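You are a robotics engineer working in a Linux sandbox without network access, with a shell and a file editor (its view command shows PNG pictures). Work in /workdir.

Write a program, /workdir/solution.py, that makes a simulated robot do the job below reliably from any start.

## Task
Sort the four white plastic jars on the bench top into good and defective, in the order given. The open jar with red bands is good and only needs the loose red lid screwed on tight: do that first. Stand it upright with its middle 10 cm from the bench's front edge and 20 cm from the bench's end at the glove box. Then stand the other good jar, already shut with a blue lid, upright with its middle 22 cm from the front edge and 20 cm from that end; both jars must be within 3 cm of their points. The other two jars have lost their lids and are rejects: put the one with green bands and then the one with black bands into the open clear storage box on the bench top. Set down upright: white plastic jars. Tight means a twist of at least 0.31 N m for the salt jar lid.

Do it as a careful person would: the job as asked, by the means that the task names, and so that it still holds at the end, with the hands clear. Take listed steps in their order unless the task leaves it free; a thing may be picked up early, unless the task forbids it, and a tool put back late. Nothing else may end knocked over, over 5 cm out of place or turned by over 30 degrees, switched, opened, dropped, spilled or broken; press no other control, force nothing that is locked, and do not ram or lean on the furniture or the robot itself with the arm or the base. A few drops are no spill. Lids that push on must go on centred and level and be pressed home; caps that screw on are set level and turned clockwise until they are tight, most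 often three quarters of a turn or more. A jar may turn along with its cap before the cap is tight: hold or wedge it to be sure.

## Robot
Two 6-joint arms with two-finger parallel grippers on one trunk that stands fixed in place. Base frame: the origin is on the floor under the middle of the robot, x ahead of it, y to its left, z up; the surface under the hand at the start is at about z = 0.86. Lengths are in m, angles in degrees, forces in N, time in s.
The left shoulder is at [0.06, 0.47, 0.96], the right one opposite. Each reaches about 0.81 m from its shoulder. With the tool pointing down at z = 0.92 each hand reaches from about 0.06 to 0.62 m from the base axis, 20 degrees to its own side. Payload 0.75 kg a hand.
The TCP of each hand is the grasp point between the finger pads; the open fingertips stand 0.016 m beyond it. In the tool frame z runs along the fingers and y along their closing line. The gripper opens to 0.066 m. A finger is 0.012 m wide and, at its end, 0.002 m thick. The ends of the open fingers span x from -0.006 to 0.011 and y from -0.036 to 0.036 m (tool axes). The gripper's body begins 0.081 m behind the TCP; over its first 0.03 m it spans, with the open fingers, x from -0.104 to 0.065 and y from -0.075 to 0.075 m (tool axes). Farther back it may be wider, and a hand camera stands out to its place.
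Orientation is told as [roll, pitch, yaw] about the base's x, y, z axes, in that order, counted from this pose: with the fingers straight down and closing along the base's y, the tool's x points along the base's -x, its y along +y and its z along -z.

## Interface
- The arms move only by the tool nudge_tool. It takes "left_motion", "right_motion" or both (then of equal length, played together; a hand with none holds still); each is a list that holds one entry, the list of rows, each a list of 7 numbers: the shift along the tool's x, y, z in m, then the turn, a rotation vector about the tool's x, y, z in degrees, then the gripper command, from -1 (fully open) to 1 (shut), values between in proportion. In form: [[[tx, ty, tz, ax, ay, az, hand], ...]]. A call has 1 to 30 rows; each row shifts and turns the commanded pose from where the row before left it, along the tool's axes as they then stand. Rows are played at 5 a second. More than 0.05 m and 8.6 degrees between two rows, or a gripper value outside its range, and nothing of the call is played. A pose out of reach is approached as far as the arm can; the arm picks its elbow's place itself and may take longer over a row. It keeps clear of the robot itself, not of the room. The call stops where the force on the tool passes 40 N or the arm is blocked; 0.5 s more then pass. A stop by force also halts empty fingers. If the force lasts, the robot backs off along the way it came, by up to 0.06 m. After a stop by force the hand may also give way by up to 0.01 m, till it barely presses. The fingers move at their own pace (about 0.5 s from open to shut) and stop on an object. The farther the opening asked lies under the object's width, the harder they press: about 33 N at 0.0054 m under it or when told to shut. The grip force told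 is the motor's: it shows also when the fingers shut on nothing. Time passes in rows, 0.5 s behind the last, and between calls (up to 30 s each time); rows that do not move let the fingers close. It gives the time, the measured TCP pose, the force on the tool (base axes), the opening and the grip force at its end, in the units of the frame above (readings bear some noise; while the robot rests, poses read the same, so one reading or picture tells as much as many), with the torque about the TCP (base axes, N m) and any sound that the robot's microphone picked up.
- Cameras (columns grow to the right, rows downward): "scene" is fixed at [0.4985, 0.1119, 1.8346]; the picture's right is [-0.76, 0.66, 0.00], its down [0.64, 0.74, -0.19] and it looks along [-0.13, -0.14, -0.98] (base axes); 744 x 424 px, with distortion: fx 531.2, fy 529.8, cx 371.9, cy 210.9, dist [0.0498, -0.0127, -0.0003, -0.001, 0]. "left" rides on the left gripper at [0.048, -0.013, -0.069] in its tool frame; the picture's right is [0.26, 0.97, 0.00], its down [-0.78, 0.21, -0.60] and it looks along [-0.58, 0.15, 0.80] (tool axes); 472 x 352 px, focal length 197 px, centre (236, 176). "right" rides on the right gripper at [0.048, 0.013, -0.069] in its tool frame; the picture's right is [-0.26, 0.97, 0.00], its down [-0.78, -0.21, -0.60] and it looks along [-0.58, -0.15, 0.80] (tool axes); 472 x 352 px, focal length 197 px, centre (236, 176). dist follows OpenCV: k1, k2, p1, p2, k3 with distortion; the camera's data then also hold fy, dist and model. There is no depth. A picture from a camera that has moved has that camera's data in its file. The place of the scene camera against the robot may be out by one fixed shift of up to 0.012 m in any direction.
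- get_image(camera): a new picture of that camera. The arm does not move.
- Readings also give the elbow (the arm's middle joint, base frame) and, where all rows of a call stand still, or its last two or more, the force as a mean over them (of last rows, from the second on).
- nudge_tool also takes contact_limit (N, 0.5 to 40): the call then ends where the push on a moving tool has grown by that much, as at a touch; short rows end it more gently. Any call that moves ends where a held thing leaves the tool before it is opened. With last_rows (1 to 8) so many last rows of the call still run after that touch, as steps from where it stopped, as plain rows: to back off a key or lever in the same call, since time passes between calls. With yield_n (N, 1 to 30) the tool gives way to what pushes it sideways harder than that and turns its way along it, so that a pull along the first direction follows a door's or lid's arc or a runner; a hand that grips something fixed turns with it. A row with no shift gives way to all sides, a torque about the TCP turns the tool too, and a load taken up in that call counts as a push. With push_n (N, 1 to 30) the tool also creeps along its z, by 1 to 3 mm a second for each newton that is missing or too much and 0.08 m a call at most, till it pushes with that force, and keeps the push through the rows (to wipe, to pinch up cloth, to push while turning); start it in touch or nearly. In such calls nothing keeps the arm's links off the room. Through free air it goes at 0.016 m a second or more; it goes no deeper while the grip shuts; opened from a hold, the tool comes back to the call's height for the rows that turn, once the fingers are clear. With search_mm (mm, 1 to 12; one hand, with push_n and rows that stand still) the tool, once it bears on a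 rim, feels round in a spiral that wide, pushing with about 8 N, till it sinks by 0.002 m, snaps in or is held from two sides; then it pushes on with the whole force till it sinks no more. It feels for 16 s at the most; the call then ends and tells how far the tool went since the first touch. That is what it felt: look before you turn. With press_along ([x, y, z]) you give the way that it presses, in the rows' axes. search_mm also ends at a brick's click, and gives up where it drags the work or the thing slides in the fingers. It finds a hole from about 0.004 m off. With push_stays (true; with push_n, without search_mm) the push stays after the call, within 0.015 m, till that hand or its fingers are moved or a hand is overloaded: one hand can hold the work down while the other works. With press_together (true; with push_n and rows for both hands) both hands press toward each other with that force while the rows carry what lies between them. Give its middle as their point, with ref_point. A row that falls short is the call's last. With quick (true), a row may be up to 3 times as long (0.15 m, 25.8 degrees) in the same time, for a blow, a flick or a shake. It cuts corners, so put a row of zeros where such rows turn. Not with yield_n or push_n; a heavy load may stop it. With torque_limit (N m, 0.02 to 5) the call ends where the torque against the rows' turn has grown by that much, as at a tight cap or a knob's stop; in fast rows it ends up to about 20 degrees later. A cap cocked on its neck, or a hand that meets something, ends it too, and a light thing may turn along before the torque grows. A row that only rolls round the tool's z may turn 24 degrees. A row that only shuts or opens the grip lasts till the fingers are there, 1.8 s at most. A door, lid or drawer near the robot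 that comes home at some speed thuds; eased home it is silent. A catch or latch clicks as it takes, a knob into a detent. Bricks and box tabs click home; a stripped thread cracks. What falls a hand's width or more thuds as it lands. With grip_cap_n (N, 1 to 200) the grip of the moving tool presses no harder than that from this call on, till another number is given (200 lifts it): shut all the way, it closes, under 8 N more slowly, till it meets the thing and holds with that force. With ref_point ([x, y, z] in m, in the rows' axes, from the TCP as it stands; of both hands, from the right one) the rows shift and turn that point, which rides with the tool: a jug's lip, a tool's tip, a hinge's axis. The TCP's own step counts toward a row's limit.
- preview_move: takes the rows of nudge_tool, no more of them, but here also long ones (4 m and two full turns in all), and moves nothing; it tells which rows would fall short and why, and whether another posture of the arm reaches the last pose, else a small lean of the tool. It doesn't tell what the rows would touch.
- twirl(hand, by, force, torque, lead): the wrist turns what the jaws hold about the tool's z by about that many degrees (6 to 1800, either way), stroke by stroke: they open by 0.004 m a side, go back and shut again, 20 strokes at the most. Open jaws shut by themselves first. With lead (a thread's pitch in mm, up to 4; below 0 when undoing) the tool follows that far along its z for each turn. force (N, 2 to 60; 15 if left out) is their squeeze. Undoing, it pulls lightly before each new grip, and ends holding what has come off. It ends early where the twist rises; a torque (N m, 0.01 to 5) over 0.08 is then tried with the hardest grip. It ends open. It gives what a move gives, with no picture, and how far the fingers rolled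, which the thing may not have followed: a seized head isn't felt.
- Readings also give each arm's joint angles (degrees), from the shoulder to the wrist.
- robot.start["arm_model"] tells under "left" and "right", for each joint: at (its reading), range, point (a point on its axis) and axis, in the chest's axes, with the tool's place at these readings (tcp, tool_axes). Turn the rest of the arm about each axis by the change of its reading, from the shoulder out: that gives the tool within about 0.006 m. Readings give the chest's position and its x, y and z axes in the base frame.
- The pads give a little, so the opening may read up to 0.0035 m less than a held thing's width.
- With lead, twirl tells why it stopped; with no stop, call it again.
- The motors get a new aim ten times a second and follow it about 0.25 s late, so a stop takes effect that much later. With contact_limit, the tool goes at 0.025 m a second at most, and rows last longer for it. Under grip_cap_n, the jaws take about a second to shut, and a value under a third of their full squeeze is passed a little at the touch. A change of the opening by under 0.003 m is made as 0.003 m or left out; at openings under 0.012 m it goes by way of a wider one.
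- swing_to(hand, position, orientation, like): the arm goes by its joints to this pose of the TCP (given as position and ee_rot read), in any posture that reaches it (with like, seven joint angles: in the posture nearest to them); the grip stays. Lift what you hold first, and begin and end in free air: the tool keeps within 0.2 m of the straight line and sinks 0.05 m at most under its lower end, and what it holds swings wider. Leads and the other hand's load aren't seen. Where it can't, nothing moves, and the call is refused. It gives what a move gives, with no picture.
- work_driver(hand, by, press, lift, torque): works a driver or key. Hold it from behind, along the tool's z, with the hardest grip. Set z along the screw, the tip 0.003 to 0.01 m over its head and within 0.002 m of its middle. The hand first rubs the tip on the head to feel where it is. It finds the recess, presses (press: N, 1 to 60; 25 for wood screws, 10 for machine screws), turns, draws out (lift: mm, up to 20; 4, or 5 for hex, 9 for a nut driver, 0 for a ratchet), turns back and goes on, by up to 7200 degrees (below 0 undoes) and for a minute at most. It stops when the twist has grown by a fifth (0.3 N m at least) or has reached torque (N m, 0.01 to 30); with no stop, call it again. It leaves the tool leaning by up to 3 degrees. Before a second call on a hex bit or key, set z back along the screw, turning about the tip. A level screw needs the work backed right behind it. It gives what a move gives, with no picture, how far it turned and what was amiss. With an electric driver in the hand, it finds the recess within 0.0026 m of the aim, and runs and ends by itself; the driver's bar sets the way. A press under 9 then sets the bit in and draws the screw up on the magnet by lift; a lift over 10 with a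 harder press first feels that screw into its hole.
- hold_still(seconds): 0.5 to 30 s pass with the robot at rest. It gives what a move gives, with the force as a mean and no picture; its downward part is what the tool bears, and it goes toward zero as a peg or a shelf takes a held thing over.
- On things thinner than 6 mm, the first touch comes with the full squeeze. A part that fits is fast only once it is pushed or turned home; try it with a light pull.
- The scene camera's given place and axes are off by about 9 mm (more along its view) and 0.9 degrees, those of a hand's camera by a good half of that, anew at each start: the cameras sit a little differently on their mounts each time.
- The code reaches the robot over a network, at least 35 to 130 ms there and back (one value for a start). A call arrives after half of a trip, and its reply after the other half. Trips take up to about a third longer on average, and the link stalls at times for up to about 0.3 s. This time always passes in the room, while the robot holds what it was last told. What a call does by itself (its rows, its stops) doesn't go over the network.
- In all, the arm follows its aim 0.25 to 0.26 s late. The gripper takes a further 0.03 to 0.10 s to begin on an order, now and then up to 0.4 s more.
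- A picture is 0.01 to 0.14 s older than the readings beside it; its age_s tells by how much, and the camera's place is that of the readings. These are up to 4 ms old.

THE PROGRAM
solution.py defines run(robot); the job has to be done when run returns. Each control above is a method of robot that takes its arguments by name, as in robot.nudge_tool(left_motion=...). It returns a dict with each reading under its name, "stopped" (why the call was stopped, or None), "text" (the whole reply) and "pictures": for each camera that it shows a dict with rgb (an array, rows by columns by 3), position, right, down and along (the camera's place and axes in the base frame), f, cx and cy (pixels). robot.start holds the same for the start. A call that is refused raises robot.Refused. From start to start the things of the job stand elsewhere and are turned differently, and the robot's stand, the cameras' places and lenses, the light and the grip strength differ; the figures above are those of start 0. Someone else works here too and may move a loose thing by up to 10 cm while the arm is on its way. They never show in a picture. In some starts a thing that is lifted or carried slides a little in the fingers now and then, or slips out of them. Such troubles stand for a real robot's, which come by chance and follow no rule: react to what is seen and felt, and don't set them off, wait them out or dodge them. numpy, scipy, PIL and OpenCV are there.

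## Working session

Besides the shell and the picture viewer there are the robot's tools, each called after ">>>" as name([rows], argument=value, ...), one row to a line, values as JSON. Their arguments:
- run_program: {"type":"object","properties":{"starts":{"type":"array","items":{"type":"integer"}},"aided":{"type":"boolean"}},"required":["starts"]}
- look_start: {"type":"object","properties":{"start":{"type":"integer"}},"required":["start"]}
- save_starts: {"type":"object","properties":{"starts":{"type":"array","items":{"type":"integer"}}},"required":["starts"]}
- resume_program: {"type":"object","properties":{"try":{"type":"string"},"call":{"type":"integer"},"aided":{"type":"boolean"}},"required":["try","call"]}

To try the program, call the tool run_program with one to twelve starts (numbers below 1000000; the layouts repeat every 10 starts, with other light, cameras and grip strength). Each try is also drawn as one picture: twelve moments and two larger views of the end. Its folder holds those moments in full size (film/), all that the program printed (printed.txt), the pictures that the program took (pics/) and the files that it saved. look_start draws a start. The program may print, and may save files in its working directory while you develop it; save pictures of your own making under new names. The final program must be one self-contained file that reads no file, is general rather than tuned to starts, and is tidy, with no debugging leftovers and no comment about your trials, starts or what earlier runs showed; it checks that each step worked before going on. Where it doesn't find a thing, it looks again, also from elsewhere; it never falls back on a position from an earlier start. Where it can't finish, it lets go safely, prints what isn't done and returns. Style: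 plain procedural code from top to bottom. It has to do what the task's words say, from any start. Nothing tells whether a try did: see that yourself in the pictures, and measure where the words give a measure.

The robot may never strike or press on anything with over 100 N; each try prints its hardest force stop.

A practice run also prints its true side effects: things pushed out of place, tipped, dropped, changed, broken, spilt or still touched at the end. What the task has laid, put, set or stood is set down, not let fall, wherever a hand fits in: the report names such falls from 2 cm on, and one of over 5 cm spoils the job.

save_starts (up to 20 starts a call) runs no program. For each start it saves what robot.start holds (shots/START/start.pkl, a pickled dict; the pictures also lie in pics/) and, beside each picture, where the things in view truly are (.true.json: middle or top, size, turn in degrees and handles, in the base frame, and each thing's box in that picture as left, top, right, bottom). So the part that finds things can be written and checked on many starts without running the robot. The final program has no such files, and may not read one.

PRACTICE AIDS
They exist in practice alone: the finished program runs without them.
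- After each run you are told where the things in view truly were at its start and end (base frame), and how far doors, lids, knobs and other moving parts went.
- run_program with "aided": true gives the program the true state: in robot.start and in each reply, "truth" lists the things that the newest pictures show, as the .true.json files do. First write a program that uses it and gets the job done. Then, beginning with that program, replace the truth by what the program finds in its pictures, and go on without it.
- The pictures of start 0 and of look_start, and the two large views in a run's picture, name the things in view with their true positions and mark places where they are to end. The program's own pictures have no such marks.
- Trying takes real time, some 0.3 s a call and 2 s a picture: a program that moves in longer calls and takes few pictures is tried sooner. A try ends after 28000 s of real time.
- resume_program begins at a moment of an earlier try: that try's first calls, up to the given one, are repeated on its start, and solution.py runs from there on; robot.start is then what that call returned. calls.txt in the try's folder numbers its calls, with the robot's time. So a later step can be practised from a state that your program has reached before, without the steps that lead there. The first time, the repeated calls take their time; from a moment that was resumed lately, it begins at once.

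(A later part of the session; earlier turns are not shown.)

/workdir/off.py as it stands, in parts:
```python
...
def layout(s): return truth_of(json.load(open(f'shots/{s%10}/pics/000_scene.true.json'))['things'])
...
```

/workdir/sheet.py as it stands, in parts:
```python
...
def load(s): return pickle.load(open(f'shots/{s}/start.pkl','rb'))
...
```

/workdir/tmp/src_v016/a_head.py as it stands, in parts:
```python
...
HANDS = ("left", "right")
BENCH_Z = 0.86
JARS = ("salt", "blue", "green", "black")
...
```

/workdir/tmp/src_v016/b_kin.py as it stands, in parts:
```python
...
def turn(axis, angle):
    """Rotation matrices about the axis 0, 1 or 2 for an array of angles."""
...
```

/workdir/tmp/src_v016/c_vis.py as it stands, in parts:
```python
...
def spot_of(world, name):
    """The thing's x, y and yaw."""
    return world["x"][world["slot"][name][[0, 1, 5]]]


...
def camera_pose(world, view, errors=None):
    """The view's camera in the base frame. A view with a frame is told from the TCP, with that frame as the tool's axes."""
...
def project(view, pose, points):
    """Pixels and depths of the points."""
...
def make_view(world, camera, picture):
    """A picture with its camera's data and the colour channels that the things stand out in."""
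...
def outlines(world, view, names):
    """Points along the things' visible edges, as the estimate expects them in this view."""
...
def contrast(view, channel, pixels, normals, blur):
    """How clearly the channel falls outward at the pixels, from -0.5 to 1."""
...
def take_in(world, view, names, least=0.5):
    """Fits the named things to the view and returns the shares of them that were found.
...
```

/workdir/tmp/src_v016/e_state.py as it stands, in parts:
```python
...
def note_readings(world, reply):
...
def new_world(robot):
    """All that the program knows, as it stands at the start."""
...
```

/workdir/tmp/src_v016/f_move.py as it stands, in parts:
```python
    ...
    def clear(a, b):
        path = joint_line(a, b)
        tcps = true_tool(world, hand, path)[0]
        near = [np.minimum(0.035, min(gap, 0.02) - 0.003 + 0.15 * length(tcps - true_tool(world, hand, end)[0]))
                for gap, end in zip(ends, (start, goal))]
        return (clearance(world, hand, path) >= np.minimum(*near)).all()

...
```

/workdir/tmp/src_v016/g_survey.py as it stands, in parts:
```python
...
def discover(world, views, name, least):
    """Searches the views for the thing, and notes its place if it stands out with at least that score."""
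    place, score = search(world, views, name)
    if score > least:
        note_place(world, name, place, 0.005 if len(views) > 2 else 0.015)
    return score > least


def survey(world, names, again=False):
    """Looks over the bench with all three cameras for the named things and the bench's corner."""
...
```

```bash
cd /workdir && cat src/j_cap.py src/k_job.py; cat inj.py; cat dbg.py; cat chk.py
```

```text
# ---------------------------------------------------------------- screwing the lid on

STROKE = 90 * DEG
LEAST_THREAD = 150 * DEG
CAP_GRIP = 0.095
ROLLS = np.arange(-170, 171, 10) * DEG


def plan_tightening(world, site, margin):
    """The cheapest way for one hand to hold the jar at the site from the side while the other turns its lid from above, or None."""
    plans = []
    tilt, bend, heading = (grid.ravel() for grid in np.meshgrid(np.array([76, 78]) * DEG, BENDS, HEADINGS))
    for holder in HANDS:
        capper = other_hand(holder)
        above = np.array([true_joints(world, capper, site + (CAP_GRIP + GRIP_POINT[2] + lift) * UP, aim(0, 0), 1) for lift in (0, 0.05)])
        rolled = np.repeat(above[:, None], len(ROLLS), axis=1)
        rolled[..., 5] = ROLLS
        if not np.isfinite(strain(world, capper, rolled, ("salt", "lid"), margin)).any(axis=1).all():
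            continue
        holds = np.array([grip_joints(world, holder, site + BODY_GRIP * UP, tilt, heading, bend, back) for back in (0, HOVER / 2, HOVER)])
        costs = strain(world, holder, holds, ("salt", "lid"), margin).max(axis=0)
        for k in np.argsort(costs)[:min(8, np.isfinite(costs).sum())]:
            turning = strain(world, capper, rolled, ("salt", "lid"), 0.7 * margin, holds[0, k]).max(axis=0)
            windows = np.lib.stride_tricks.sliding_window_view(turning, round(STROKE / (10 * DEG)) + 1).max(axis=1)
            if np.isfinite(windows).any():
                plans.append({"cost": costs[k] + windows.min(), "holder": holder, "hold": (tilt[k], heading[k], bend[k]),
                              "heading": above[0, 5] - ROLLS[windows.argmin()]})
    return min(plans, key=lambda plan: plan["cost"], default=None)


def make_room(world, margin):
    """Moves the salt jar if both hands can't work on it with that margin where it stands."""
    place = place_of(world, "salt")
    if plan_tightening(world, place, margin) is None:
        sites = [(plan_tightening(world, site, 1.0), site) for site in free_spots(world, "salt", place)[:200]]
        sites = [(plan["cost"] + 4 * length(site - place), site) for plan, site in sites if plan]
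        if not sites:
            raise Trouble("there is no place where both hands get at the jar with red bands")
        bring(world, "salt", min(sites, key=lambda entry: entry[0])[1])


def roll(world, hand, angle, rows, **options):
    """Turns the wrist's last joint alone and counts how far the lid goes along. Returns whether the call ended at its torque limit."""
    before = world["q"][hand][5]
    stopped = follow(world, hand, world["aim"][hand] + np.linspace(0, angle, rows + 1)[1:, None] * np.eye(6)[5], **options)
    if world["grip"][hand] > 0:
        world["screwed"] += world["q"][hand][5] - before
    if stopped and "torque" not in stopped:
        raise Trouble(f"the {hand} hand was stopped: {stopped}")
    return bool(stopped)


def screw(world, hand):
    """Turns the lid clockwise, stroke by stroke, until the wrist has felt it tight several times.
    A lid that binds too early is taken to be cocked, and is turned back and gripped anew."""
    tcp, axes = true_tool(world, hand, world["aim"][hand])[:2]
    first, felt = world["aim"][hand][5], 0
    for _ in range(9):
        set_grip(world, hand, 0)
        if not 0.044 < world["opening"][hand] < 0.055:
            raise Trouble("the fingers did not close on the red lid")
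        move_to(world, hand, tcp - 0.0015 * UP, axes, 0.003, tries=0)
        snug = roll(world, hand, STROKE, 30, torque_limit=0.2)
        while snug and felt < 6 and world["q"][hand][5] - first < STROKE + 6 * DEG:
            roll(world, hand, 1.5 * DEG, 1)
            twist = world["reply"][hand + "_ft_torque"][2]
            felt += (twist > 0.4) + 2 * (twist > 0.55)
            if twist > 0.33 and world["screwed"] < LEAST_THREAD:
                snug, felt = roll(world, hand, first - world["aim"][hand][5], 12), 0
        if felt >= 6:
            return
        set_grip(world, hand, FULL_OPENING)
        roll(world, hand, first - world["aim"][hand][5], 12)
        move_to(world, hand, tcp, axes, 0.001)
    raise Trouble("the red lid does not get tight")


def tighten(world):
    """One hand holds the jar by its body while the other screws the lid tight."""
    plan = plan_tightening(world, place_of(world, "salt"), 0.75)
    if plan is None:
        raise Trouble("both hands can't get at the jar with red bands")
    holder, capper = plan["holder"], other_hand(plan["holder"])
    park(world, capper)
    reach_for(world, holder, "salt", BODY_GRIP * UP, *plan["hold"], stages=(HOVER, 0.045, 0.015, 0))
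    set_grip(world, holder, 0)
    if not 0.054 < world["opening"][holder] < 0.063:
        raise Trouble("the fingers did not close on the jar with red bands")
    on_axis = aim(0, plan["heading"]) @ [0.002, 0, 0]
    reach_for(world, capper, "salt", CAP_GRIP * UP + on_axis, 0, plan["heading"], 1, stages=(0.05, 0.03, 0))
    screw(world, capper)
    world["lids"]["salt"] = LID_SHUT
    back_off(world, capper)
    park(world, capper)
    back_off(world, holder)
    if not inspect(world, holder, "salt"):
        raise Lost("salt")


# ---------------------------------------------------------------- the job

def cap(world):
    if "salt" not in world["lids"]:
        make_room(world, 0.92)
        bring(world, "lid", "mouth")
    if world["lids"]["salt"] == LID_LOOSE:
        make_room(world, 0.75)
        tighten(world)


def stand(world, name, from_front):
    goal = np.r_[to_base(world, (from_front, -0.20)), BENCH_Z]
    if length(place_of(world, name) - goal) > 0.015:
        bring(world, name, goal)
    if length(place_of(world, name) - goal) > 0.015:
        raise Trouble(f"{TITLES[name]} is off its point")


def reject(world, name):
    if not in_box(world, place_of(world, name)):
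        bring(world, name, "box")
    if not in_box(world, place_of(world, name)):
        raise Trouble(f"{TITLES[name]} is not in the box")


def missing(world):
    return [name for name in JARS + ("box",) + ("lid",) * ("salt" not in world["lids"]) if name not in things(world)]


def find_everything(world):
    """Looks for all that has no known place. Until it is tight, the red lid may be on its jar or off it."""
    if missing(world) or world["corner"] is None:
        survey(world, missing(world))
    if {"salt", "lid"} & set(missing(world)) and world["lids"].get("salt") != LID_SHUT:
        if world["lids"].pop("salt", None) is None:
            world["lids"]["salt"] = LID_LOOSE
        for name in ("salt", "lid"):
            world["slot"].pop(name, None)
        survey(world, missing(world))
    if world["corner"] is None:
        raise Trouble("the bench's corner is not to be seen")
    if missing(world):
        raise Lost(missing(world)[0])


def free_hands(world):
    """Sets down what is held, opens both hands and parks them, the higher hand first."""
    held = world["held"]
    if held:
        for spot in free_spots(world, held["name"], held_pose(world)[0], 0.03)[:60:10]:
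            try:
                put_down(world, spot)
            except Trouble:
                pass
            if not world["held"]:
                break
        else:
            tcp, axes = tool_now(world, held["hand"])
            slide(world, held["hand"], tcp + (BENCH_Z - held_pose(world)[0][2]) * UP, axes, contact_limit=15)
    world["held"] = None
    for hand in sorted(HANDS, key=lambda hand: -tool_now(world, hand)[0][2]):
        if world["grip"][hand] > -1 or tool_now(world, hand)[0][2] < BENCH_Z + 0.13:
            back_off(world, hand)
        try:
            park(world, hand)
        except Trouble as trouble:
            print(f"Could not park: {trouble}.")


def persist(world, step, *arguments):
    """Tries a step up to five times, with free hands and a fresh look after each failure. Returns whether it worked."""
    for _ in range(5):
        try:
            find_everything(world)
            step(world, *arguments)
            return True
        except Lost as lost:
            print(f"Lost sight of {TITLES[lost.args[0]]}.")
            free_hands(world)
            if lost.args[0] in world["boxed"]:
                print("It was let go on the box's floor, but is not seen standing there.")
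            else:
                world["slot"].pop(lost.args[0], None)
        except (Trouble, world["robot"].Refused) as trouble:
            print(f"Trouble: {trouble}.")
            free_hands(world)
            inspect(world, "scene")
    return False


def run(robot):
    world = new_world(robot)
    steps = [("screwing the red lid on tight", cap),
             ("standing the jar with red bands on its point", stand, "salt", 0.10),
             ("standing the jar with the blue lid on its point", stand, "blue", 0.22),
             ("putting the jar with green bands into the box", reject, "green"),
             ("putting the jar with black bands into the box", reject, "black")]
    for _ in range(2):
        for number, (_, step, *arguments) in enumerate(steps):
            if not persist(world, step, *arguments):
                print("Not done: " + "; ".join(entry[0] for entry in steps[number:]) + ".")
                return
        free_hands(world)
        inspect(world, "scene")
    print("Done.")

# ---- dev only: pretend that things were moved, by shifting the estimate
DONE=set()
def shift(world,name,tag):
    if tag in DONE: return
    DONE.add(tag); r=np.random.default_rng(int(abs(world['mount']['scene'][0][0])*1e6)+len(DONE)); old=spot_of(world,name); before=world['slot'][name]
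    for _ in range(200):
        p=old+np.r_[r.uniform(.04,.095)*turn(2,r.uniform(0,7))[:2,0],r.uniform(-.3,.3)]; foot=np.r_[p[:2],BENCH_Z+.01]
        if from_corner(world,p)[0]<(.11 if name=='box' else .05) or from_corner(world,p)[0]>.36: continue
        if name=='box':
            note_place(world,name,p,.001)
            if all(room_gaps(world,place_of(world,n)+.01*UP,.03,(n,))>.01 and not in_box(world,place_of(world,n)) for n in JARS if n in things(world) and n not in world['boxed']): move_contents(world,old); break
            world['slot'][name]=before
        elif room_gaps(world,foot,.03,(name,))>.03 and not in_box(world,p): note_place(world,name,p,.001); break
    say('INJECT',tag,old[:2]*1e3,'->',place_of(world,name)[:2]*1e3); print('inject',tag)
_bring,_put,_tight=bring,put_down,tighten
def bring(world,name,goal):
    if name in('lid','blue'): shift(world,name,'pick '+name)
    return _bring(world,name,goal)
def put_down(world,goal):
    n=world['held']['name']; h=int(abs(world['mount']['scene'][0][0])*1e6)%2
    if isinstance(goal,str) and goal=='mouth': shift(world,'salt','mouth')
    if isinstance(goal,str) and goal=='box' and n==('green','black')[h]: shift(world,'box','box '+n)
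    return _put(world,goal)
def tighten(world):
    shift(world,'salt','tighten'); return _tight(world)

# ---- dev only
import pickle,time
np.set_printoptions(precision=1,suppress=True,linewidth=200,floatmode='fixed',sign=' ')
NAMES={'salt jar':'salt','salt jar lid':'lid','alumina jar':'blue','zirconia jar':'green','carbon black jar':'black','top storage box':'box'}
LOG=open('dbg.txt','w'); TRUTH={}; SHOTS=[]; FORCES=[]; DUMPS=[]
def say(*a): print(*a,file=LOG,flush=True)
def true_of(n): return '' if n not in TRUTH else 'TRUE %s yaw %.0f tilt %.1f'%(np.array(TRUTH[n]['centre'])*1e3,TRUTH[n]['yaw'],TRUTH[n]['tilt'])
def look(world,camera):
    if not world['at rest']: call(world,'hold_still',seconds=0.5)
    r=world['robot'].get_image(camera=camera); p=r['pictures'][camera]; TRUTH.clear()
    for t in r.get('truth') or []:
        if t['name'] in NAMES: TRUTH[NAMES[t['name']]]=t
    view=make_view(world,camera,p); view['rgb']=p['rgb']; world['pic']=p
    if world['held']:
        snap=bare(world); see_held(world,view); h=world['held']
        if camera==h['hand']:
            foot,ax=held_pose(world); cl=dict(make_view(world,camera,p),frame=h['frame'],pivot=h['height']); now=shares_found(measure(cl,outlines(world,cl,[h['name']]),2)).get(h['name'],0)
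            say('   held',h['name'],'%.2f'%now,world['x'][world['slot']['held']]*([1e3]*3+[1/DEG]*3),'open %.1f'%(world['opening'][camera]*1e3),'mid',(foot+ax[:,2]*(.008 if h['name']=='lid' else .0465))*1e3,'tilt %.1f'%(np.arccos(ax[2,2])/DEG),true_of(h['name']))
            if now<0.5: keep(snap,camera,'held')
    return view
def bare(world):
    w=dict(world); w.pop('robot'); w['reply']={a:b for a,b in w['reply'].items() if a not in('truth','pictures')}; return pickle.dumps(w)
def keep(snap,camera,what):
    if len(DUMPS)<12: DUMPS.append(1); pickle.dump((snap,camera,what),open('f%03d.pkl'%len(SHOTS),'wb'))
_take_in=take_in
def take_in(world,view,names,least=0.5):
    snap=bare(world) if world.get('wanted') in names and 'frame' not in view and len(names)>1 else None
    rgb=view.pop('rgb'); sh=_take_in(world,view,names,least); view['rgb']=rgb
    if world['corner'] is not None and names!=['fingers'] and (len(names)>1 or 'frame' in view or world['reply']['clock']>45):
        im=cv2.resize(rgb[:,:,::-1],None,fx=1.5,fy=1.5,interpolation=cv2.INTER_CUBIC)
        for e in measure(view,outlines(world,view,names),2):
            for p,g in zip(e['pixels'],e['good']): cv2.circle(im,tuple(((p+.5)*1.5-.5).round().astype(int).tolist()),1,(0,255,0) if g else (255,0,255),-1)
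        SHOTS.append(1); cv2.imwrite('v%03d.jpg'%len(SHOTS),im); say('  v%03d'%len(SHOTS),'%.1fs'%world['reply']['clock'],view['camera'],'held' if 'frame' in view else '',{k:round(float(x),2) for k,x in sh.items()})
    if snap and sh.get(world['wanted'],0)<0.62: keep(snap,view['camera'],world['wanted'])
    return sh
_inspect=inspect
def inspect(world,camera,wanted=None):
    world['wanted']=wanted; p0=wanted and place_of(world,wanted); r=_inspect(world,camera,wanted); world['wanted']=None
    if wanted: say('   wanted',wanted,r,place_of(world,wanted)*1e3,'change',(place_of(world,wanted)-p0)*1e3,world['x'][world['slot'][wanted][3:5]]/DEG,true_of(wanted))
    return r
_settle=settle
def settle(world,hand,within=0.001,tries=8):
    def err(): return (true_tool(world,hand,world['q'][hand])[0]-true_tool(world,hand,world['aim'][hand])[0])*1e3
    e0=err(); t0=world['reply']['clock']; m=_settle(world,hand,within,tries); say('  settle',hand,e0,'->',err(),'%.1fs'%(world['reply']['clock']-t0),(world['q'][hand]-world['aim'][hand])/DEG); return m
def state(world,tag):
    r=world['reply']; out=[tag,'%.1fs'%r['clock'],(r.get('stopped') or '')[:70]]
    for h in HANDS:
        if np.abs(world['q'][h]-home(h)).max()>6*DEG: out+=[h[0],tool_now(world,h)[0]*1e3,'q3 %.0f q6 %.0f'%(world['q'][h][2]/DEG,world['q'][h][5]/DEG),'F',np.array(r[h+'_force']),'T',np.array(r[h+'_ft_torque'])*100,'o %.1f g %.0f'%(r[h+'_opening']*1e3,r[h+'_grasp_force'])]
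    say(*out)
def traced(f):
    def g(world,*a,**k):
        say('>',f.__name__,'%.1fs'%world['reply']['clock'],[x*1e3 if isinstance(x,np.ndarray) else x for x in a if not isinstance(x,(dict,list))] if f.__name__!='pick_up' else (a[0],a[1],round(TILTS[a[2][0]]/DEG),int(BENDS[a[2][1]]),round(HEADINGS[a[2][2]]/DEG)))
        try: return f(world,*a,**k)
        except Exception as e:
            state(world,'!! '+f.__name__+' '+repr(e)[:90])
            if 'no way' in repr(e) or 'no free' in repr(e): keep(bare(world),None,'plan')
            raise
    return g
for n in 'pick_up put_down tighten survey free_hands back_off look_into_box seat_lid'.split(): globals()[n]=traced(globals()[n])
_search=search
def search(world,views,name,near=None):
    r=_search(world,views,name,near)
    if near is not None: say('   search',name,'old %.2f new %.2f'%(suitability(world,views,name,near[None])[0],r[1]),near[:2]*1e3,r[0][:2]*1e3,'MOVED?' if length(near[:2]-r[0][:2])>.015 and r[1]>.55 else '')
    return r
_roll=roll
def roll(world,hand,angle,rows,**k):
    s=_roll(world,hand,angle,rows,**k); r=world['reply']; say('    roll',rows,'q6 %.0f'%(world['q'][hand][5]/DEG),tool_now(world,hand)[0]*1e3,'Tz %.2f open %.1f'%(r[hand+'_ft_torque'][2],r[hand+'_opening']*1e3),s); return s
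_sink=sink
def sink(world,target,short):
    e0=(held_pose(world)[0]-target)*1e3; r=_sink(world,target,short); say('   sink',world['held']['name'],r,e0,'->',(held_pose(world)[0]-target)*1e3,'to',target*1e3); return r
_note=note_readings
def note_readings(world,r):
    _note(world,r); FORCES.extend((world['q'][h][2]/DEG,length(np.array(r[h+'_force']))) for h in HANDS)
    if r.get('stopped') and 'torque grew' not in r['stopped']: state(world,'STOP')
    for l in r.get('text','').split('\n'):
        if 'sound' in l or 'heard' in l: say('   SOUND',l)
_run=run
def run(robot):
    global new_world
    kept=[]; _nw=new_world
    def new_world(r): kept.append(_nw(r)); return kept[0]
    try: _run(robot)
    finally: say('END',{n:place_of(kept[0],n)*1e3 for n in things(kept[0])},'screwed %.0f'%(kept[0]['screwed']/DEG)); open('end.pkl','wb').write(bare(kept[0])); np.save('forces.npy',FORCES)
import sys,glob,re
# chk.py RUN : compact digest of the debug logs
for d in sorted(glob.glob(f'runs/{sys.argv[1]}_start*')):
    t=open(d+'/dbg.txt').read()
    print(d[5:], 'pecks',t.count('sink lid False'),'picks',t.count('> pick_up'),'surveys',t.count('> survey'),'boxlooks',t.count('> look_into'),'unseen',len(re.findall(r'wanted \w+ False',t)),re.findall(r'screwed \d+',t),'Tz',re.findall(r'roll 1 .*Tz (\S+)',t)[-1:],'snd',re.findall(r'SOUND(.*)',t))
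    for l in t.split('\n'):
        if l.startswith('!!'): print('     ',l[:110])
```

```bash
cd /workdir && cat runs/017_start126/printed.txt | head -40; n=$(grep -n "INJECT box" runs/017_start126/dbg.txt | head -1 | cut -d: -f1); sed -n "$((n-6)),$((n+45))p" runs/017_start126/dbg.txt | cut -c1-220
```

```text
inject pick lid
Trouble: the red lid has been moved.
inject mouth
inject tighten
Trouble: both hands can't get at the jar with red bands.
Lost sight of the jar with red bands.
inject pick blue
Lost sight of the jar with the blue lid.
inject box green
Trouble: the right hand was stopped: stopped in row 8 (right hand): the force on the tool passed its limit at 40 N (the readings are from after the stop); the commanded pose is now the measured one.
Lost sight of the jar with green bands.
Lost sight of the jar with green bands.
Lost sight of the jar with green bands.
Lost sight of the jar with green bands.
Not done: putting the jar with green bands into the box; putting the jar with black bands into the box.
   wanted green True [ 677.4 -205.0  860.0] change [-2.0  1.0  0.0] [-0.0 -0.0] TRUE [ 683.0 -200.0  906.0] yaw -48 tilt 0.0
  settle right [-0.1 -1.0  0.5] -> [-0.1 -1.0  0.5] 0.0s [-0.0 -0.2  0.3 -0.2 -0.2  0.2]
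  v138 722.5s right  {'green': 0.95}
   wanted green True [ 677.5 -205.1  860.0] change [ 0.1 -0.1  0.0] [-0.0 -0.0] TRUE [ 683.0 -200.0  906.0] yaw -48 tilt 0.0
  settle right [-0.9 -0.1  1.3] -> [-0.9 -0.1  1.3] 0.0s [ 0.1 -0.4  0.5 -0.3 -0.3  0.4]
  settle right [-0.7 -0.1 -4.7] -> [-0.7 -0.1 -4.7] 0.0s [ 0.0  0.2  0.3  0.1 -0.1  0.1]
INJECT box green [ 497.2 -420.9] -> [ 569.9 -469.8]
> put_down 728.2s ['box']
  v139 729.3s scene  {'box': 0.08, 'black': 0.7, 'salt': 0.93, 'blue': 0.92}
   search box old 0.06 new 0.40 [ 569.9 -469.8] [ 526.7 -375.3] 
  v140 729.3s right held {'green': 1.0}
   held green 1.00 [ 2.6 -0.2 -7.7 -0.5 -0.1  0.0] open 43.5 mid [ 677.0 -205.5  924.6] tilt 0.5 TRUE [ 682.0 -201.0  925.0] yaw -48 tilt 0.0
  v141 729.3s right  {}
  settle right [ 0.4 -1.4  0.8] -> [ 0.4 -1.4  0.8] 0.0s [-0.1 -0.1 -0.1 -0.3 -0.1 -0.1]
  v142 739.3s scene  {'box': 0.21, 'black': 0.19, 'salt': 0.92, 'blue': 0.92}
   search black old 0.00 new 0.49 [ 485.7 -229.1] [ 495.5 -226.5] 
   search box old 0.06 new 0.39 [ 569.9 -469.8] [ 542.7 -472.7] 
  v143 739.3s right held {'green': 0.95}
   held green 0.95 [ 2.1 -0.1 -8.4 -0.5 -8.0 -0.0] open 43.2 mid [ 603.5 -430.8 1028.5] tilt 7.7 TRUE [ 609.0 -426.0 1028.0] yaw -11 tilt 8.0
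  v144 739.3s right  {'black': 0.63, 'salt': 0.94, 'blue': 1.0}
STOP 742.6s stopped in row 8 (right hand): the force on the tool passed its limit  r [ 603.4 -426.6 1058.4] q3 68 q6 -80 F [-8.2  1.4 -3.6] T [-17.0 -24.0 -22.0] o 43.0 g 31
!! put_down Trouble('the right hand was stopped: stopped in row 8 (right hand): the force on the tool  742.6s stopped in row 8 (right hand): the force on the tool passed its limit  r [ 603.4 -426.6 1058.4] q3 68 q6 -80 F
> free_hands 742.6s []
> put_down 742.6s [array([ 554.0, -318.0,  860.0])]
  v145 743.7s scene  {'box': 0.16, 'black': 0.22, 'salt': 0.93, 'blue': 0.92}
   search black old 0.00 new 0.48 [ 485.7 -229.1] [ 497.0 -231.5] 
   search box old 0.02 new 0.43 [ 569.9 -469.8] [ 560.0 -442.0] 
  v146 743.7s right held {'green': 1.0}
   held green 1.00 [ 2.8 -0.2 -8.1  0.1  1.0  0.0] open 43.0 mid [ 606.3 -426.2 1009.9] tilt 3.1 TRUE [ 611.0 -421.0 1010.0] yaw -13 tilt 3.0
  v147 743.7s right  {'black': 0.81, 'salt': 0.96, 'blue': 0.93}
  settle right [-1.3  0.4  3.4] -> [-1.3  0.4  3.4] 0.0s [-0.3 -0.6 -0.1  1.6 -0.3 -0.9]
  v148 751.3s scene  {'box': 0.16, 'black': 0.42, 'salt': 0.93, 'blue': 0.92}
   search black old 0.00 new 0.62 [ 485.6 -229.1] [ 499.5 -219.0] MOVED?
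  v149 751.3s scene  {'black': 0.12}
   search box old 0.14 new 0.43 [ 569.9 -469.8] [ 509.3 -391.3] 
  v150 751.3s right held {'green': 1.0}
   held green 1.00 [ 2.6 -0.0 -9.1 -0.1  0.6  0.0] open 42.5 mid [ 552.8 -316.7 1014.0] tilt 0.7 TRUE [ 558.0 -313.0 1014.0] yaw -94 tilt 1.0
  v151 751.3s right  {}
STOP 754.7s stopped in row 6 (right hand): the force on the tool passed its limit  r [ 556.4 -311.8 1058.4] q3 91 q6 69 F [-5.6 -3.1 -1.7] T [ -4.0 -16.0  21.0] o 42.5 g 30
!! put_down Trouble('the right hand was stopped: stopped in row 6 (right hand): the force on the tool  754.7s stopped in row 6 (right hand): the force on the tool passed its limit  r [ 556.4 -311.8 1058.4] q3 91 q6 69 F 
> put_down 754.7s [array([ 474.0, -358.0,  860.0])]
  v152 755.8s scene  {'box': 0.06, 'black': 0.42, 'salt': 0.93, 'blue': 0.92}
   search black old 0.21 new 0.62 [ 485.6 -229.1] [ 497.5 -220.5] 
   search box old 0.11 new 0.40 [ 569.9 -469.8] [ 513.3 -379.3] 
  v153 755.8s right held {'green': 1.0}
   held green 1.00 [ 2.9 -0.0 -9.0  0.3  2.4  0.0] open 42.5 mid [ 562.3 -311.2 1009.5] tilt 4.4 TRUE [ 567.0 -307.0 1009.0] yaw -93 tilt 4.0
  v154 755.8s right  {}
STOP 759.0s stopped in row 6 (right hand): the force on the tool passed its limit  r [ 569.5 -301.6 1056.6] q3 87 q6 70 F [-4.3 -3.0 -2.2] T [  7.0 -13.0  22.0] o 42.8 g 30
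!! put_down Trouble('the right hand was stopped: stopped in row 6 (right hand): the force on the tool  759.0s stopped in row 6 (right hand): the force on the tool passed its limit  r [ 569.5 -301.6 1056.6] q3 87 q6 70 F 
> put_down 759.0s [array([ 594.0, -218.0,  860.0])]
  v155 760.1s scene  {'box': 0.04, 'black': 0.47, 'salt': 0.92, 'blue': 0.92}
   search black old 0.35 new 0.68 [ 485.6 -229.1] [ 498.0 -222.5] 
```

```bash
cd /workdir && n=$(grep -n "INJECT box" runs/017_start133/dbg.txt | head -1 | cut -d: -f1); sed -n "$((n-3)),$((n+32))p" runs/017_start133/dbg.txt | cut -c1-220
```

```text
   wanted green True [544.1 -49.0 860.0] change [-0.1  0.1 -0.0] [ 0.0  0.0] TRUE [537.0 -53.0 906.0] yaw -177 tilt 0.0
  settle right [-0.3 -1.2  1.2] -> [-0.1  1.1 -0.1] 1.0s [ 0.0  0.1 -0.2  0.4  0.1 -0.0]
  settle right [ 0.3 -0.1 -6.5] -> [ 0.1 -0.3  0.4] 1.0s [ 0.0 -0.0 -0.1 -0.3  0.1  0.2]
INJECT box green [ 407.1 -296.7] -> [ 405.6 -356.3]
> put_down 567.2s ['box']
  v067 568.3s scene  {'blue': 1.0, 'box': 0.02, 'salt': 0.97}
   search box old 0.07 new 0.44 [ 405.6 -356.3] [ 436.0 -227.3] 
  v068 568.3s right held {'green': 1.0}
   held green 1.00 [ 0.4  0.2 -5.5 -0.2  0.2 -0.0] open 44.2 mid [543.7 -49.2 931.0] tilt 0.4 TRUE [538.0 -54.0 930.0] yaw -175 tilt 1.0
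  v069 568.3s right  {'salt': 1.0}
  settle right [-0.1  0.5  2.8] -> [-0.1  0.5  2.8] 0.0s [ 0.1 -0.3 -0.2 -0.2 -0.1 -0.1]
  v070 578.7s scene  {'blue': 1.0, 'black': 0.86, 'box': 0.0, 'salt': 0.97}
   search box old -0.02 new 0.68 [ 405.6 -356.3] [ 318.7 -378.0] MOVED?
  v071 578.7s scene  {'box': 0.53}
  v072 578.7s right held {'green': 1.0}
   held green 1.00 [-0.6  0.2 -6.5  0.2 -6.0 -0.0] open 43.9 mid [ 475.1 -318.3 1037.5] tilt 6.4 TRUE [ 466.0 -322.0 1036.0] yaw -175 tilt 6.0
  v073 578.7s right  {'black': 1.0}
  settle right [ 1.2 -0.7  3.9] -> [ 0.4  0.8 -0.4] 1.0s [ 0.2  0.2 -0.2 -0.2 -0.0 -0.0]
  v074 585.0s right held {'green': 0.95}
   held green 0.95 [-1.2 -0.2 -7.3  0.4 -3.2  0.0] open 43.2 mid [ 473.5 -323.6  926.6] tilt 2.7 TRUE [ 463.0 -328.0  926.0] yaw -179 tilt 3.0
  v075 585.0s right  {'black': 0.45}
   search black old 0.45 new 0.53 [389.1 -81.1] [397.0 -86.5] 
  settle right [-0.3  1.2  0.9] -> [-0.3  1.2  0.9] 0.0s [ 0.3 -0.2 -0.1 -0.5 -0.2  0.6]
  settle right [ 0.5  1.6  2.0] -> [ 0.5  1.6  2.0] 0.0s [ 0.3 -0.2 -0.1 -0.0 -0.2  0.2]
   sink green True [ 0.6  1.3  7.0] -> [ 1.3  1.8  2.0] to [ 474.0 -322.1  863.0]
> back_off 589.0s ['right']
  v076 593.1s right  {'blue': 0.71, 'black': 0.67, 'green': 1.0}
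   wanted green True [ 475.7 -322.1  865.0] change [ 0.4 -1.7 -0.0] [ 0.0 -0.0] TRUE [ 465.0 -325.0  910.0] yaw -179 tilt 0.0
> pick_up 593.1s ('black', 'right', 15, 1, 110)
  v077 597.9s right  {'blue': 0.92, 'black': 0.69, 'salt': 0.92}
   wanted black True [390.1 -80.5 860.0] change [ 1.1  0.4 -0.0] [ 0.0  0.0] TRUE [382.0 -84.0 906.0] yaw -131 tilt 0.0
  settle right [ 0.8 -0.4  1.7] -> [ 0.0 -0.2 -1.4] 1.0s [-0.0  0.0  0.2  0.1 -0.2 -0.1]
  v078 602.3s right  {'blue': 0.98, 'black': 0.67, 'salt': 0.95}
   wanted black True [390.3 -80.5 860.0] change [ 0.2  0.0  0.0] [ 0.0 -0.0] TRUE [382.0 -84.0 906.0] yaw -131 tilt 0.0
  settle right [ 0.7 -0.5  0.3] -> [ 0.7 -0.5  0.3] 0.0s [-0.1  0.0 -0.0  0.1  0.1  0.2]
  settle right [-0.0  0.6 -3.9] -> [-0.0  0.6 -3.9] 0.0s [ 0.0  0.3  0.2  0.1 -0.4  0.0]
```

```bash
cd /workdir && cat mont.py; for d in runs/016_start*; do echo $d $(grep -A12 "put_down.*'box'" $d/dbg.txt | grep -E "^  v[0-9]+ .*(scene|right  |left  )" | sed -E "s/^  (v[0-9]+) [0-9.]+s (.)[a-z]+ +\{(.*'box': ([0-9.]+))?.*/\1\2:\4/" | tr '\n' ' '); done
```

```text
import sys,cv2,numpy as np,glob
# mont.py RUN start:k start:k ...
run=sys.argv[1]; items=[a.split(':') for a in sys.argv[2:]]
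ims=[cv2.imread(f'runs/{run}_start{s}/v{int(k):03d}.jpg') for s,k in items]
n=3 if len(ims)>4 else 2 if len(ims)>1 else 1; W,H=(531,396) if n==3 else (708,528)
ims=[cv2.resize(i[::-1,::-1],(W,H),interpolation=cv2.INTER_AREA) for i in ims]
for i,k in zip(ims,sys.argv[2:]): cv2.putText(i,k,(5,20),0,.7,(0,255,255),2)
ims+=[ims[0]*0]*(-len(ims)%n)
cv2.imwrite('tmp/a.png',np.vstack([np.hstack(ims[i:i+n]) for i in range(0,len(ims),n)]))
runs/016_start116 v064s:0.71 v066r: v067s:0.83 v068r: v069r: v076s:0.73 v078r: v079s:0.93 v080r:0.67 v081r:0.29
runs/016_start117 v053s:1.0 v055r: v056s:0.99 v057r: v058r: v063s:1.0 v065r: v066s:0.99 v067r:1.0 v068r:
runs/016_start118 v056s:0.66 v058r: v059s:0.57 v060r:0.29 v061r:1.0 v066s:0.96 v068r: v069s:0.97 v071r:1.0
runs/016_start119 v036s:0.61 v037s: v039r: v040s:0.6 v041s: v042r: v047s:0.51 v049r: v050s:0.62 v051r:0.96 v052r:
runs/016_start120 v068s:0.95 v070r: v071s:0.96 v072r:0.93 v073r: v077s:1.0 v079r: v080s:0.96 v081r:0.77 v082r:0.53
runs/016_start121 v056s:0.64 v058r: v059s:0.8 v060r: v062r: v088s:0.7 v090r:0.91 v091s:0.72 v092r:0.91 v093r:0.64
runs/016_start122 v058s:1.0 v060r: v061s:1.0 v062r: v063r: v068s:0.95 v070r: v071s:1.0 v072r:0.92 v073r:1.0
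runs/016_start123 v036s:0.75 v038r: v039s:0.86 v040r: v041r: v045s:0.79 v047r: v048s:0.79 v049r:0.77 v050r:
runs/016_start124 v045s:0.68 v047r: v048s:0.83 v049r: v050r: v055s:0.74 v057r: v058s:0.75 v059r:0.77 v060r:0.68
runs/016_start125 v057s:0.88 v059r: v060s:0.97 v061r:1.0 v062r: v066s:1.0 v068r: v069s:0.95 v071r:1.0 v072r:1.0
```

```bash
cd /workdir && cat off.py t6.py; ls runs/008_start1 runs/017_start126 | head -60 | tr '\n' ' '; cat runs/0{12,14,15,16}_start*/dbg.txt | grep -E "^  v[0-9]+ [0-9.]+s scene" | grep -oE "'box': [0-9.]+" | awk '{print $2}' | sort -n | awk '{a[NR]=$1} END{print NR, a[1],a[2],a[5],a[10],a[20],a[50],a[100],a[int(NR/2)]}'
```

```text
import pickle,json,sys,time,types,glob
src=''.join(open(f).read() for f in sorted(glob.glob('src/[a-y]_*.py')))
exec(compile(src,'lib','exec'))
np.set_printoptions(precision=1,suppress=True,linewidth=200,floatmode='fixed',sign=' ')
NAMES={'salt jar':'salt','salt jar lid':'lid','alumina jar':'blue','zirconia jar':'green','carbon black jar':'black','top storage box':'box'}
CORNER={0:(.28,.45),1:(.23,.55),2:(.28,.45),3:(.28,.5),4:(.23,.45),5:(.23,.45),6:(.38,.45),7:(.23,.55),8:(.23,.55),9:(.23,.55)}
def truth_of(L): return {NAMES[t['name']]:np.array(t['centre'][:2]+[t['yaw']*DEG]) for t in L if t['name'] in NAMES}
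def layout(s): return truth_of(json.load(open(f'shots/{s%10}/pics/000_scene.true.json'))['things'])
def overlay(world,view,rgb,names=None,k=2):
    im=cv2.resize(rgb[:,:,::-1],None,fx=k,fy=k,interpolation=cv2.INTER_CUBIC)
    for e in measure(view,outlines(world,view,names or things(world)),2):
        for p,g in zip(e['pixels'],e['good']): cv2.circle(im,tuple(((p+.5)*k-.5).round().astype(int).tolist()),1,(0,255,0) if g else (255,0,255),-1)
    return im
exec(open('off.py').read())
L=sorted(glob.glob('runs/00[78]_start*/log.pkl'),key=lambda f:int(f.split('start')[1].split('/')[0]))
if len(sys.argv)>1: L=[f for f in L if f.split('start')[1].split('/')[0] in sys.argv[1:]]
def park(*a): pass
def travel(*a): pass
for f in L:
    s=int(f.split('start')[1].split('/')[0]); st,log=pickle.load(open(f,'rb')); w=new_world(types.SimpleNamespace(start=st)); T=layout(s); t0=time.time()
    todo=list(log)
    def viewpoints(w,h,*a): return [0 for c,r,p in log if c==h]
    def look(w,cam):
        c,r,p=todo.pop(0); assert c==cam; note_readings(w,r); return make_view(w,c,p)
    survey(w,JARS+('lid','box')); note_readings(w,log[-1][1])
    for h in HANDS: start_afresh(w,h)
    e=np.array([(place_of(w,n)[:2]-T[n][:2])*1e3 for n in things(w)]); m=e[:5].mean(0)
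    print(s,'goal',(to_base(w,[.1,-.2])-CORNER[s%10]-np.array([.1,-.2]))*1e3-m,'err',m,(e-m).ravel(),'yaw %.1f'%(wrap(2*(spot_of(w,'box')[2]-T['box'][2]))/2/DEG),'%.1fs'%(time.time()-t0))
    w.pop('robot'); pickle.dump(w,open(f'tmp/w{s}.pkl','wb'))
runs/008_start1: calls.txt film film.png log.pkl pics printed.txt solution.py  runs/017_start126: calls.txt dbg.txt end.pkl f010.pkl f030.pkl f032.pkl f106.pkl film film.png forces.npy pics printed.txt solution.py v001.jpg v002.jpg v003.jpg v004.jpg v005.jpg v006.jpg v007.jpg v008.jpg v009.jpg v010.jpg v011.jpg v012.jpg v013.jpg v014.jpg v015.jpg v016.jpg v017.jpg v018.jpg v019.jpg v020.jpg v021.jpg v022.jpg v023.jpg v024.jpg v025.jpg v026.jpg v027.jpg v028.jpg v029.jpg v030.jpg v031.jpg v032.jpg v033.jpg v034.jpg v035.jpg v036.jpg v037.jpg 622 0.18 0.22 0.25 0.27 0.34 0.36 0.51 0.71
```

```bash
cd /workdir && cat > t13.py <<'E'
exec(open('off.py').read())
L=sorted(glob.glob('runs/00[78]_start*/log.pkl'),key=lambda f:int(f.split('start')[1].split('/')[0]))
def park(*a): pass
def travel(*a): pass
import copy
for f in L:
    s=int(f.split('start')[1].split('/')[0]); st,log=pickle.load(open(f,'rb')); w=new_world(types.SimpleNamespace(start=st)); T=layout(s)
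    todo=list(log); V=[]
    def viewpoints(w,h,*a): return [0 for c,r,p in log if c==h]
    def look(w,cam):
        c,r,p=todo.pop(0); assert c==cam; note_readings(w,r); V.append(make_view(w,c,p)); return V[-1]
    survey(w,JARS+('lid','box')); true=spot_of(w,'box'); out=[s,true[:2]*1e3]
    # fading
    v=V[0]; r=np.random.default_rng(0); e=outlines(w,v,['box'])[0]; c0=contrast(v,'box',e['pixels'],e['normals'],1.5); clear=c0>.3; fs=[]
    last=make_view(w,'scene',log[-1][2]); c1=contrast(last,'box',e['pixels'],e['normals'],1.5)
    for k in range(60):
        p=true+np.r_[r.uniform(.03,.1)*turn(2,r.uniform(0,7))[:2,0],r.uniform(-.1,.1)]
        px=project(v,camera_pose(w,v),np.r_[p[:2],BENCH_Z]+e['points']@turn(2,p[2]).T)[0]
        fs.append((contrast(v,'box',px,e['normals'],1.5)[clear]<.4*c0[clear]).mean())
    out+=['clear',clear.sum(),len(clear),'still %.2f'%(c1[clear]<.4*c0[clear]).mean(),'moved min %.2f'%min(fs)]
    for h in HANDS:
        robot=w.pop('robot'); u=copy.deepcopy(w); w['robot']=robot
        vs=[V[0]]+[x for x in V if x['camera']==h]; u['slot'].pop('box')
        ok=discover(u,vs,'box',.4); sh=[take_in(u,x,['box']).get('box',0) for x in vs[::-1]] if ok else []
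        out+=[h,np.array(sh)*10,(spot_of(u,'box')-true)[:2]*1e3 if ok else None]
    print(*out)
E
python3 t13.py
```

```text
0 [ 457.6 -308.2] clear 110 140 still 0.00 moved min 0.60 left [  0.0  10.0   0.0  10.0  10.0   9.1] [ 2.0 -0.3] right [ 10.0   8.7  10.0  10.0   9.1] [ 0.9 -0.6]
1 [ 342.4 -293.9] clear 117 134 still 0.00 moved min 0.43 left [ 0.0  7.9  0.0  6.6  7.3  5.8] [ 8.7  3.4] right [ 9.7  8.9  0.0  9.9  6.9] [ 0.1  0.4]
2 [ 403.7 -409.5] clear 70 140 still 0.00 moved min 0.69 left [ 0.0  9.4  0.0  9.4  0.0  5.9] [-1.7 -3.4] right [ 9.1  0.0  9.5  4.7] [-0.7 -0.7]
3 [ 398.8 -299.1] clear 82 140 still 0.00 moved min 0.57 left [] None right [ 10.0   8.6   0.0   8.5   7.4] [-0.0 -0.4]
4 [ 334.4 -371.2] clear 108 140 still 0.00 moved min 0.54 left [ 0.0  7.9  0.0  6.8  0.0  6.4] [-1.3  1.3] right [ 0.0  5.8  0.0  5.2  6.1] [ 2.0  0.6]
6 [ 497.7 -416.5] clear 69 140 still 0.00 moved min 0.68 left [ 0.0  9.3  0.0  8.6  0.0  4.0] [ 6.9  0.7] right [ 9.2  8.8  9.5  9.1  4.4] [-0.4 -0.7]
7 [ 422.5 -156.8] clear 140 140 still 0.00 moved min 0.59 left [  0.0   9.8   9.4  10.0  10.0] [ 1.6  0.2] right [  9.8   9.3   9.9   9.9  10.0] [-0.6 -0.2]
8 [ 359.3 -239.7] clear 139 140 still 0.00 moved min 0.56 left [  0.0   0.0   0.0   0.0  10.0] [ 0.3 -0.2] right [ 10.0   9.8  10.0   9.9  10.0] [-0.5 -0.1]
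9 [ 366.9 -199.9] clear 111 140 still 0.00 moved min 0.55 left [  0.0  10.0   0.0  10.0   9.6   8.8] [ 0.3 -1.0] right [  9.6   6.9  10.0   8.9   8.7] [-0.8 -0.5]
15 [ 379.9 -308.5] clear 140 140 still 0.00 moved min 0.59 left [  0.0  10.0   0.0  10.0   0.0  10.0] [ 0.8  0.5] right [ 10.0  10.0  10.0   9.8  10.0] [-0.7  0.3]
16 [ 500.9 -419.0] clear 112 140 still 0.00 moved min 0.55 left [ 0.0  9.8  0.0  9.3  0.0  7.6] [ 0.8 -1.6] right [ 8.5  9.1  9.4  9.1  7.8] [ 0.2 -1.1]
```

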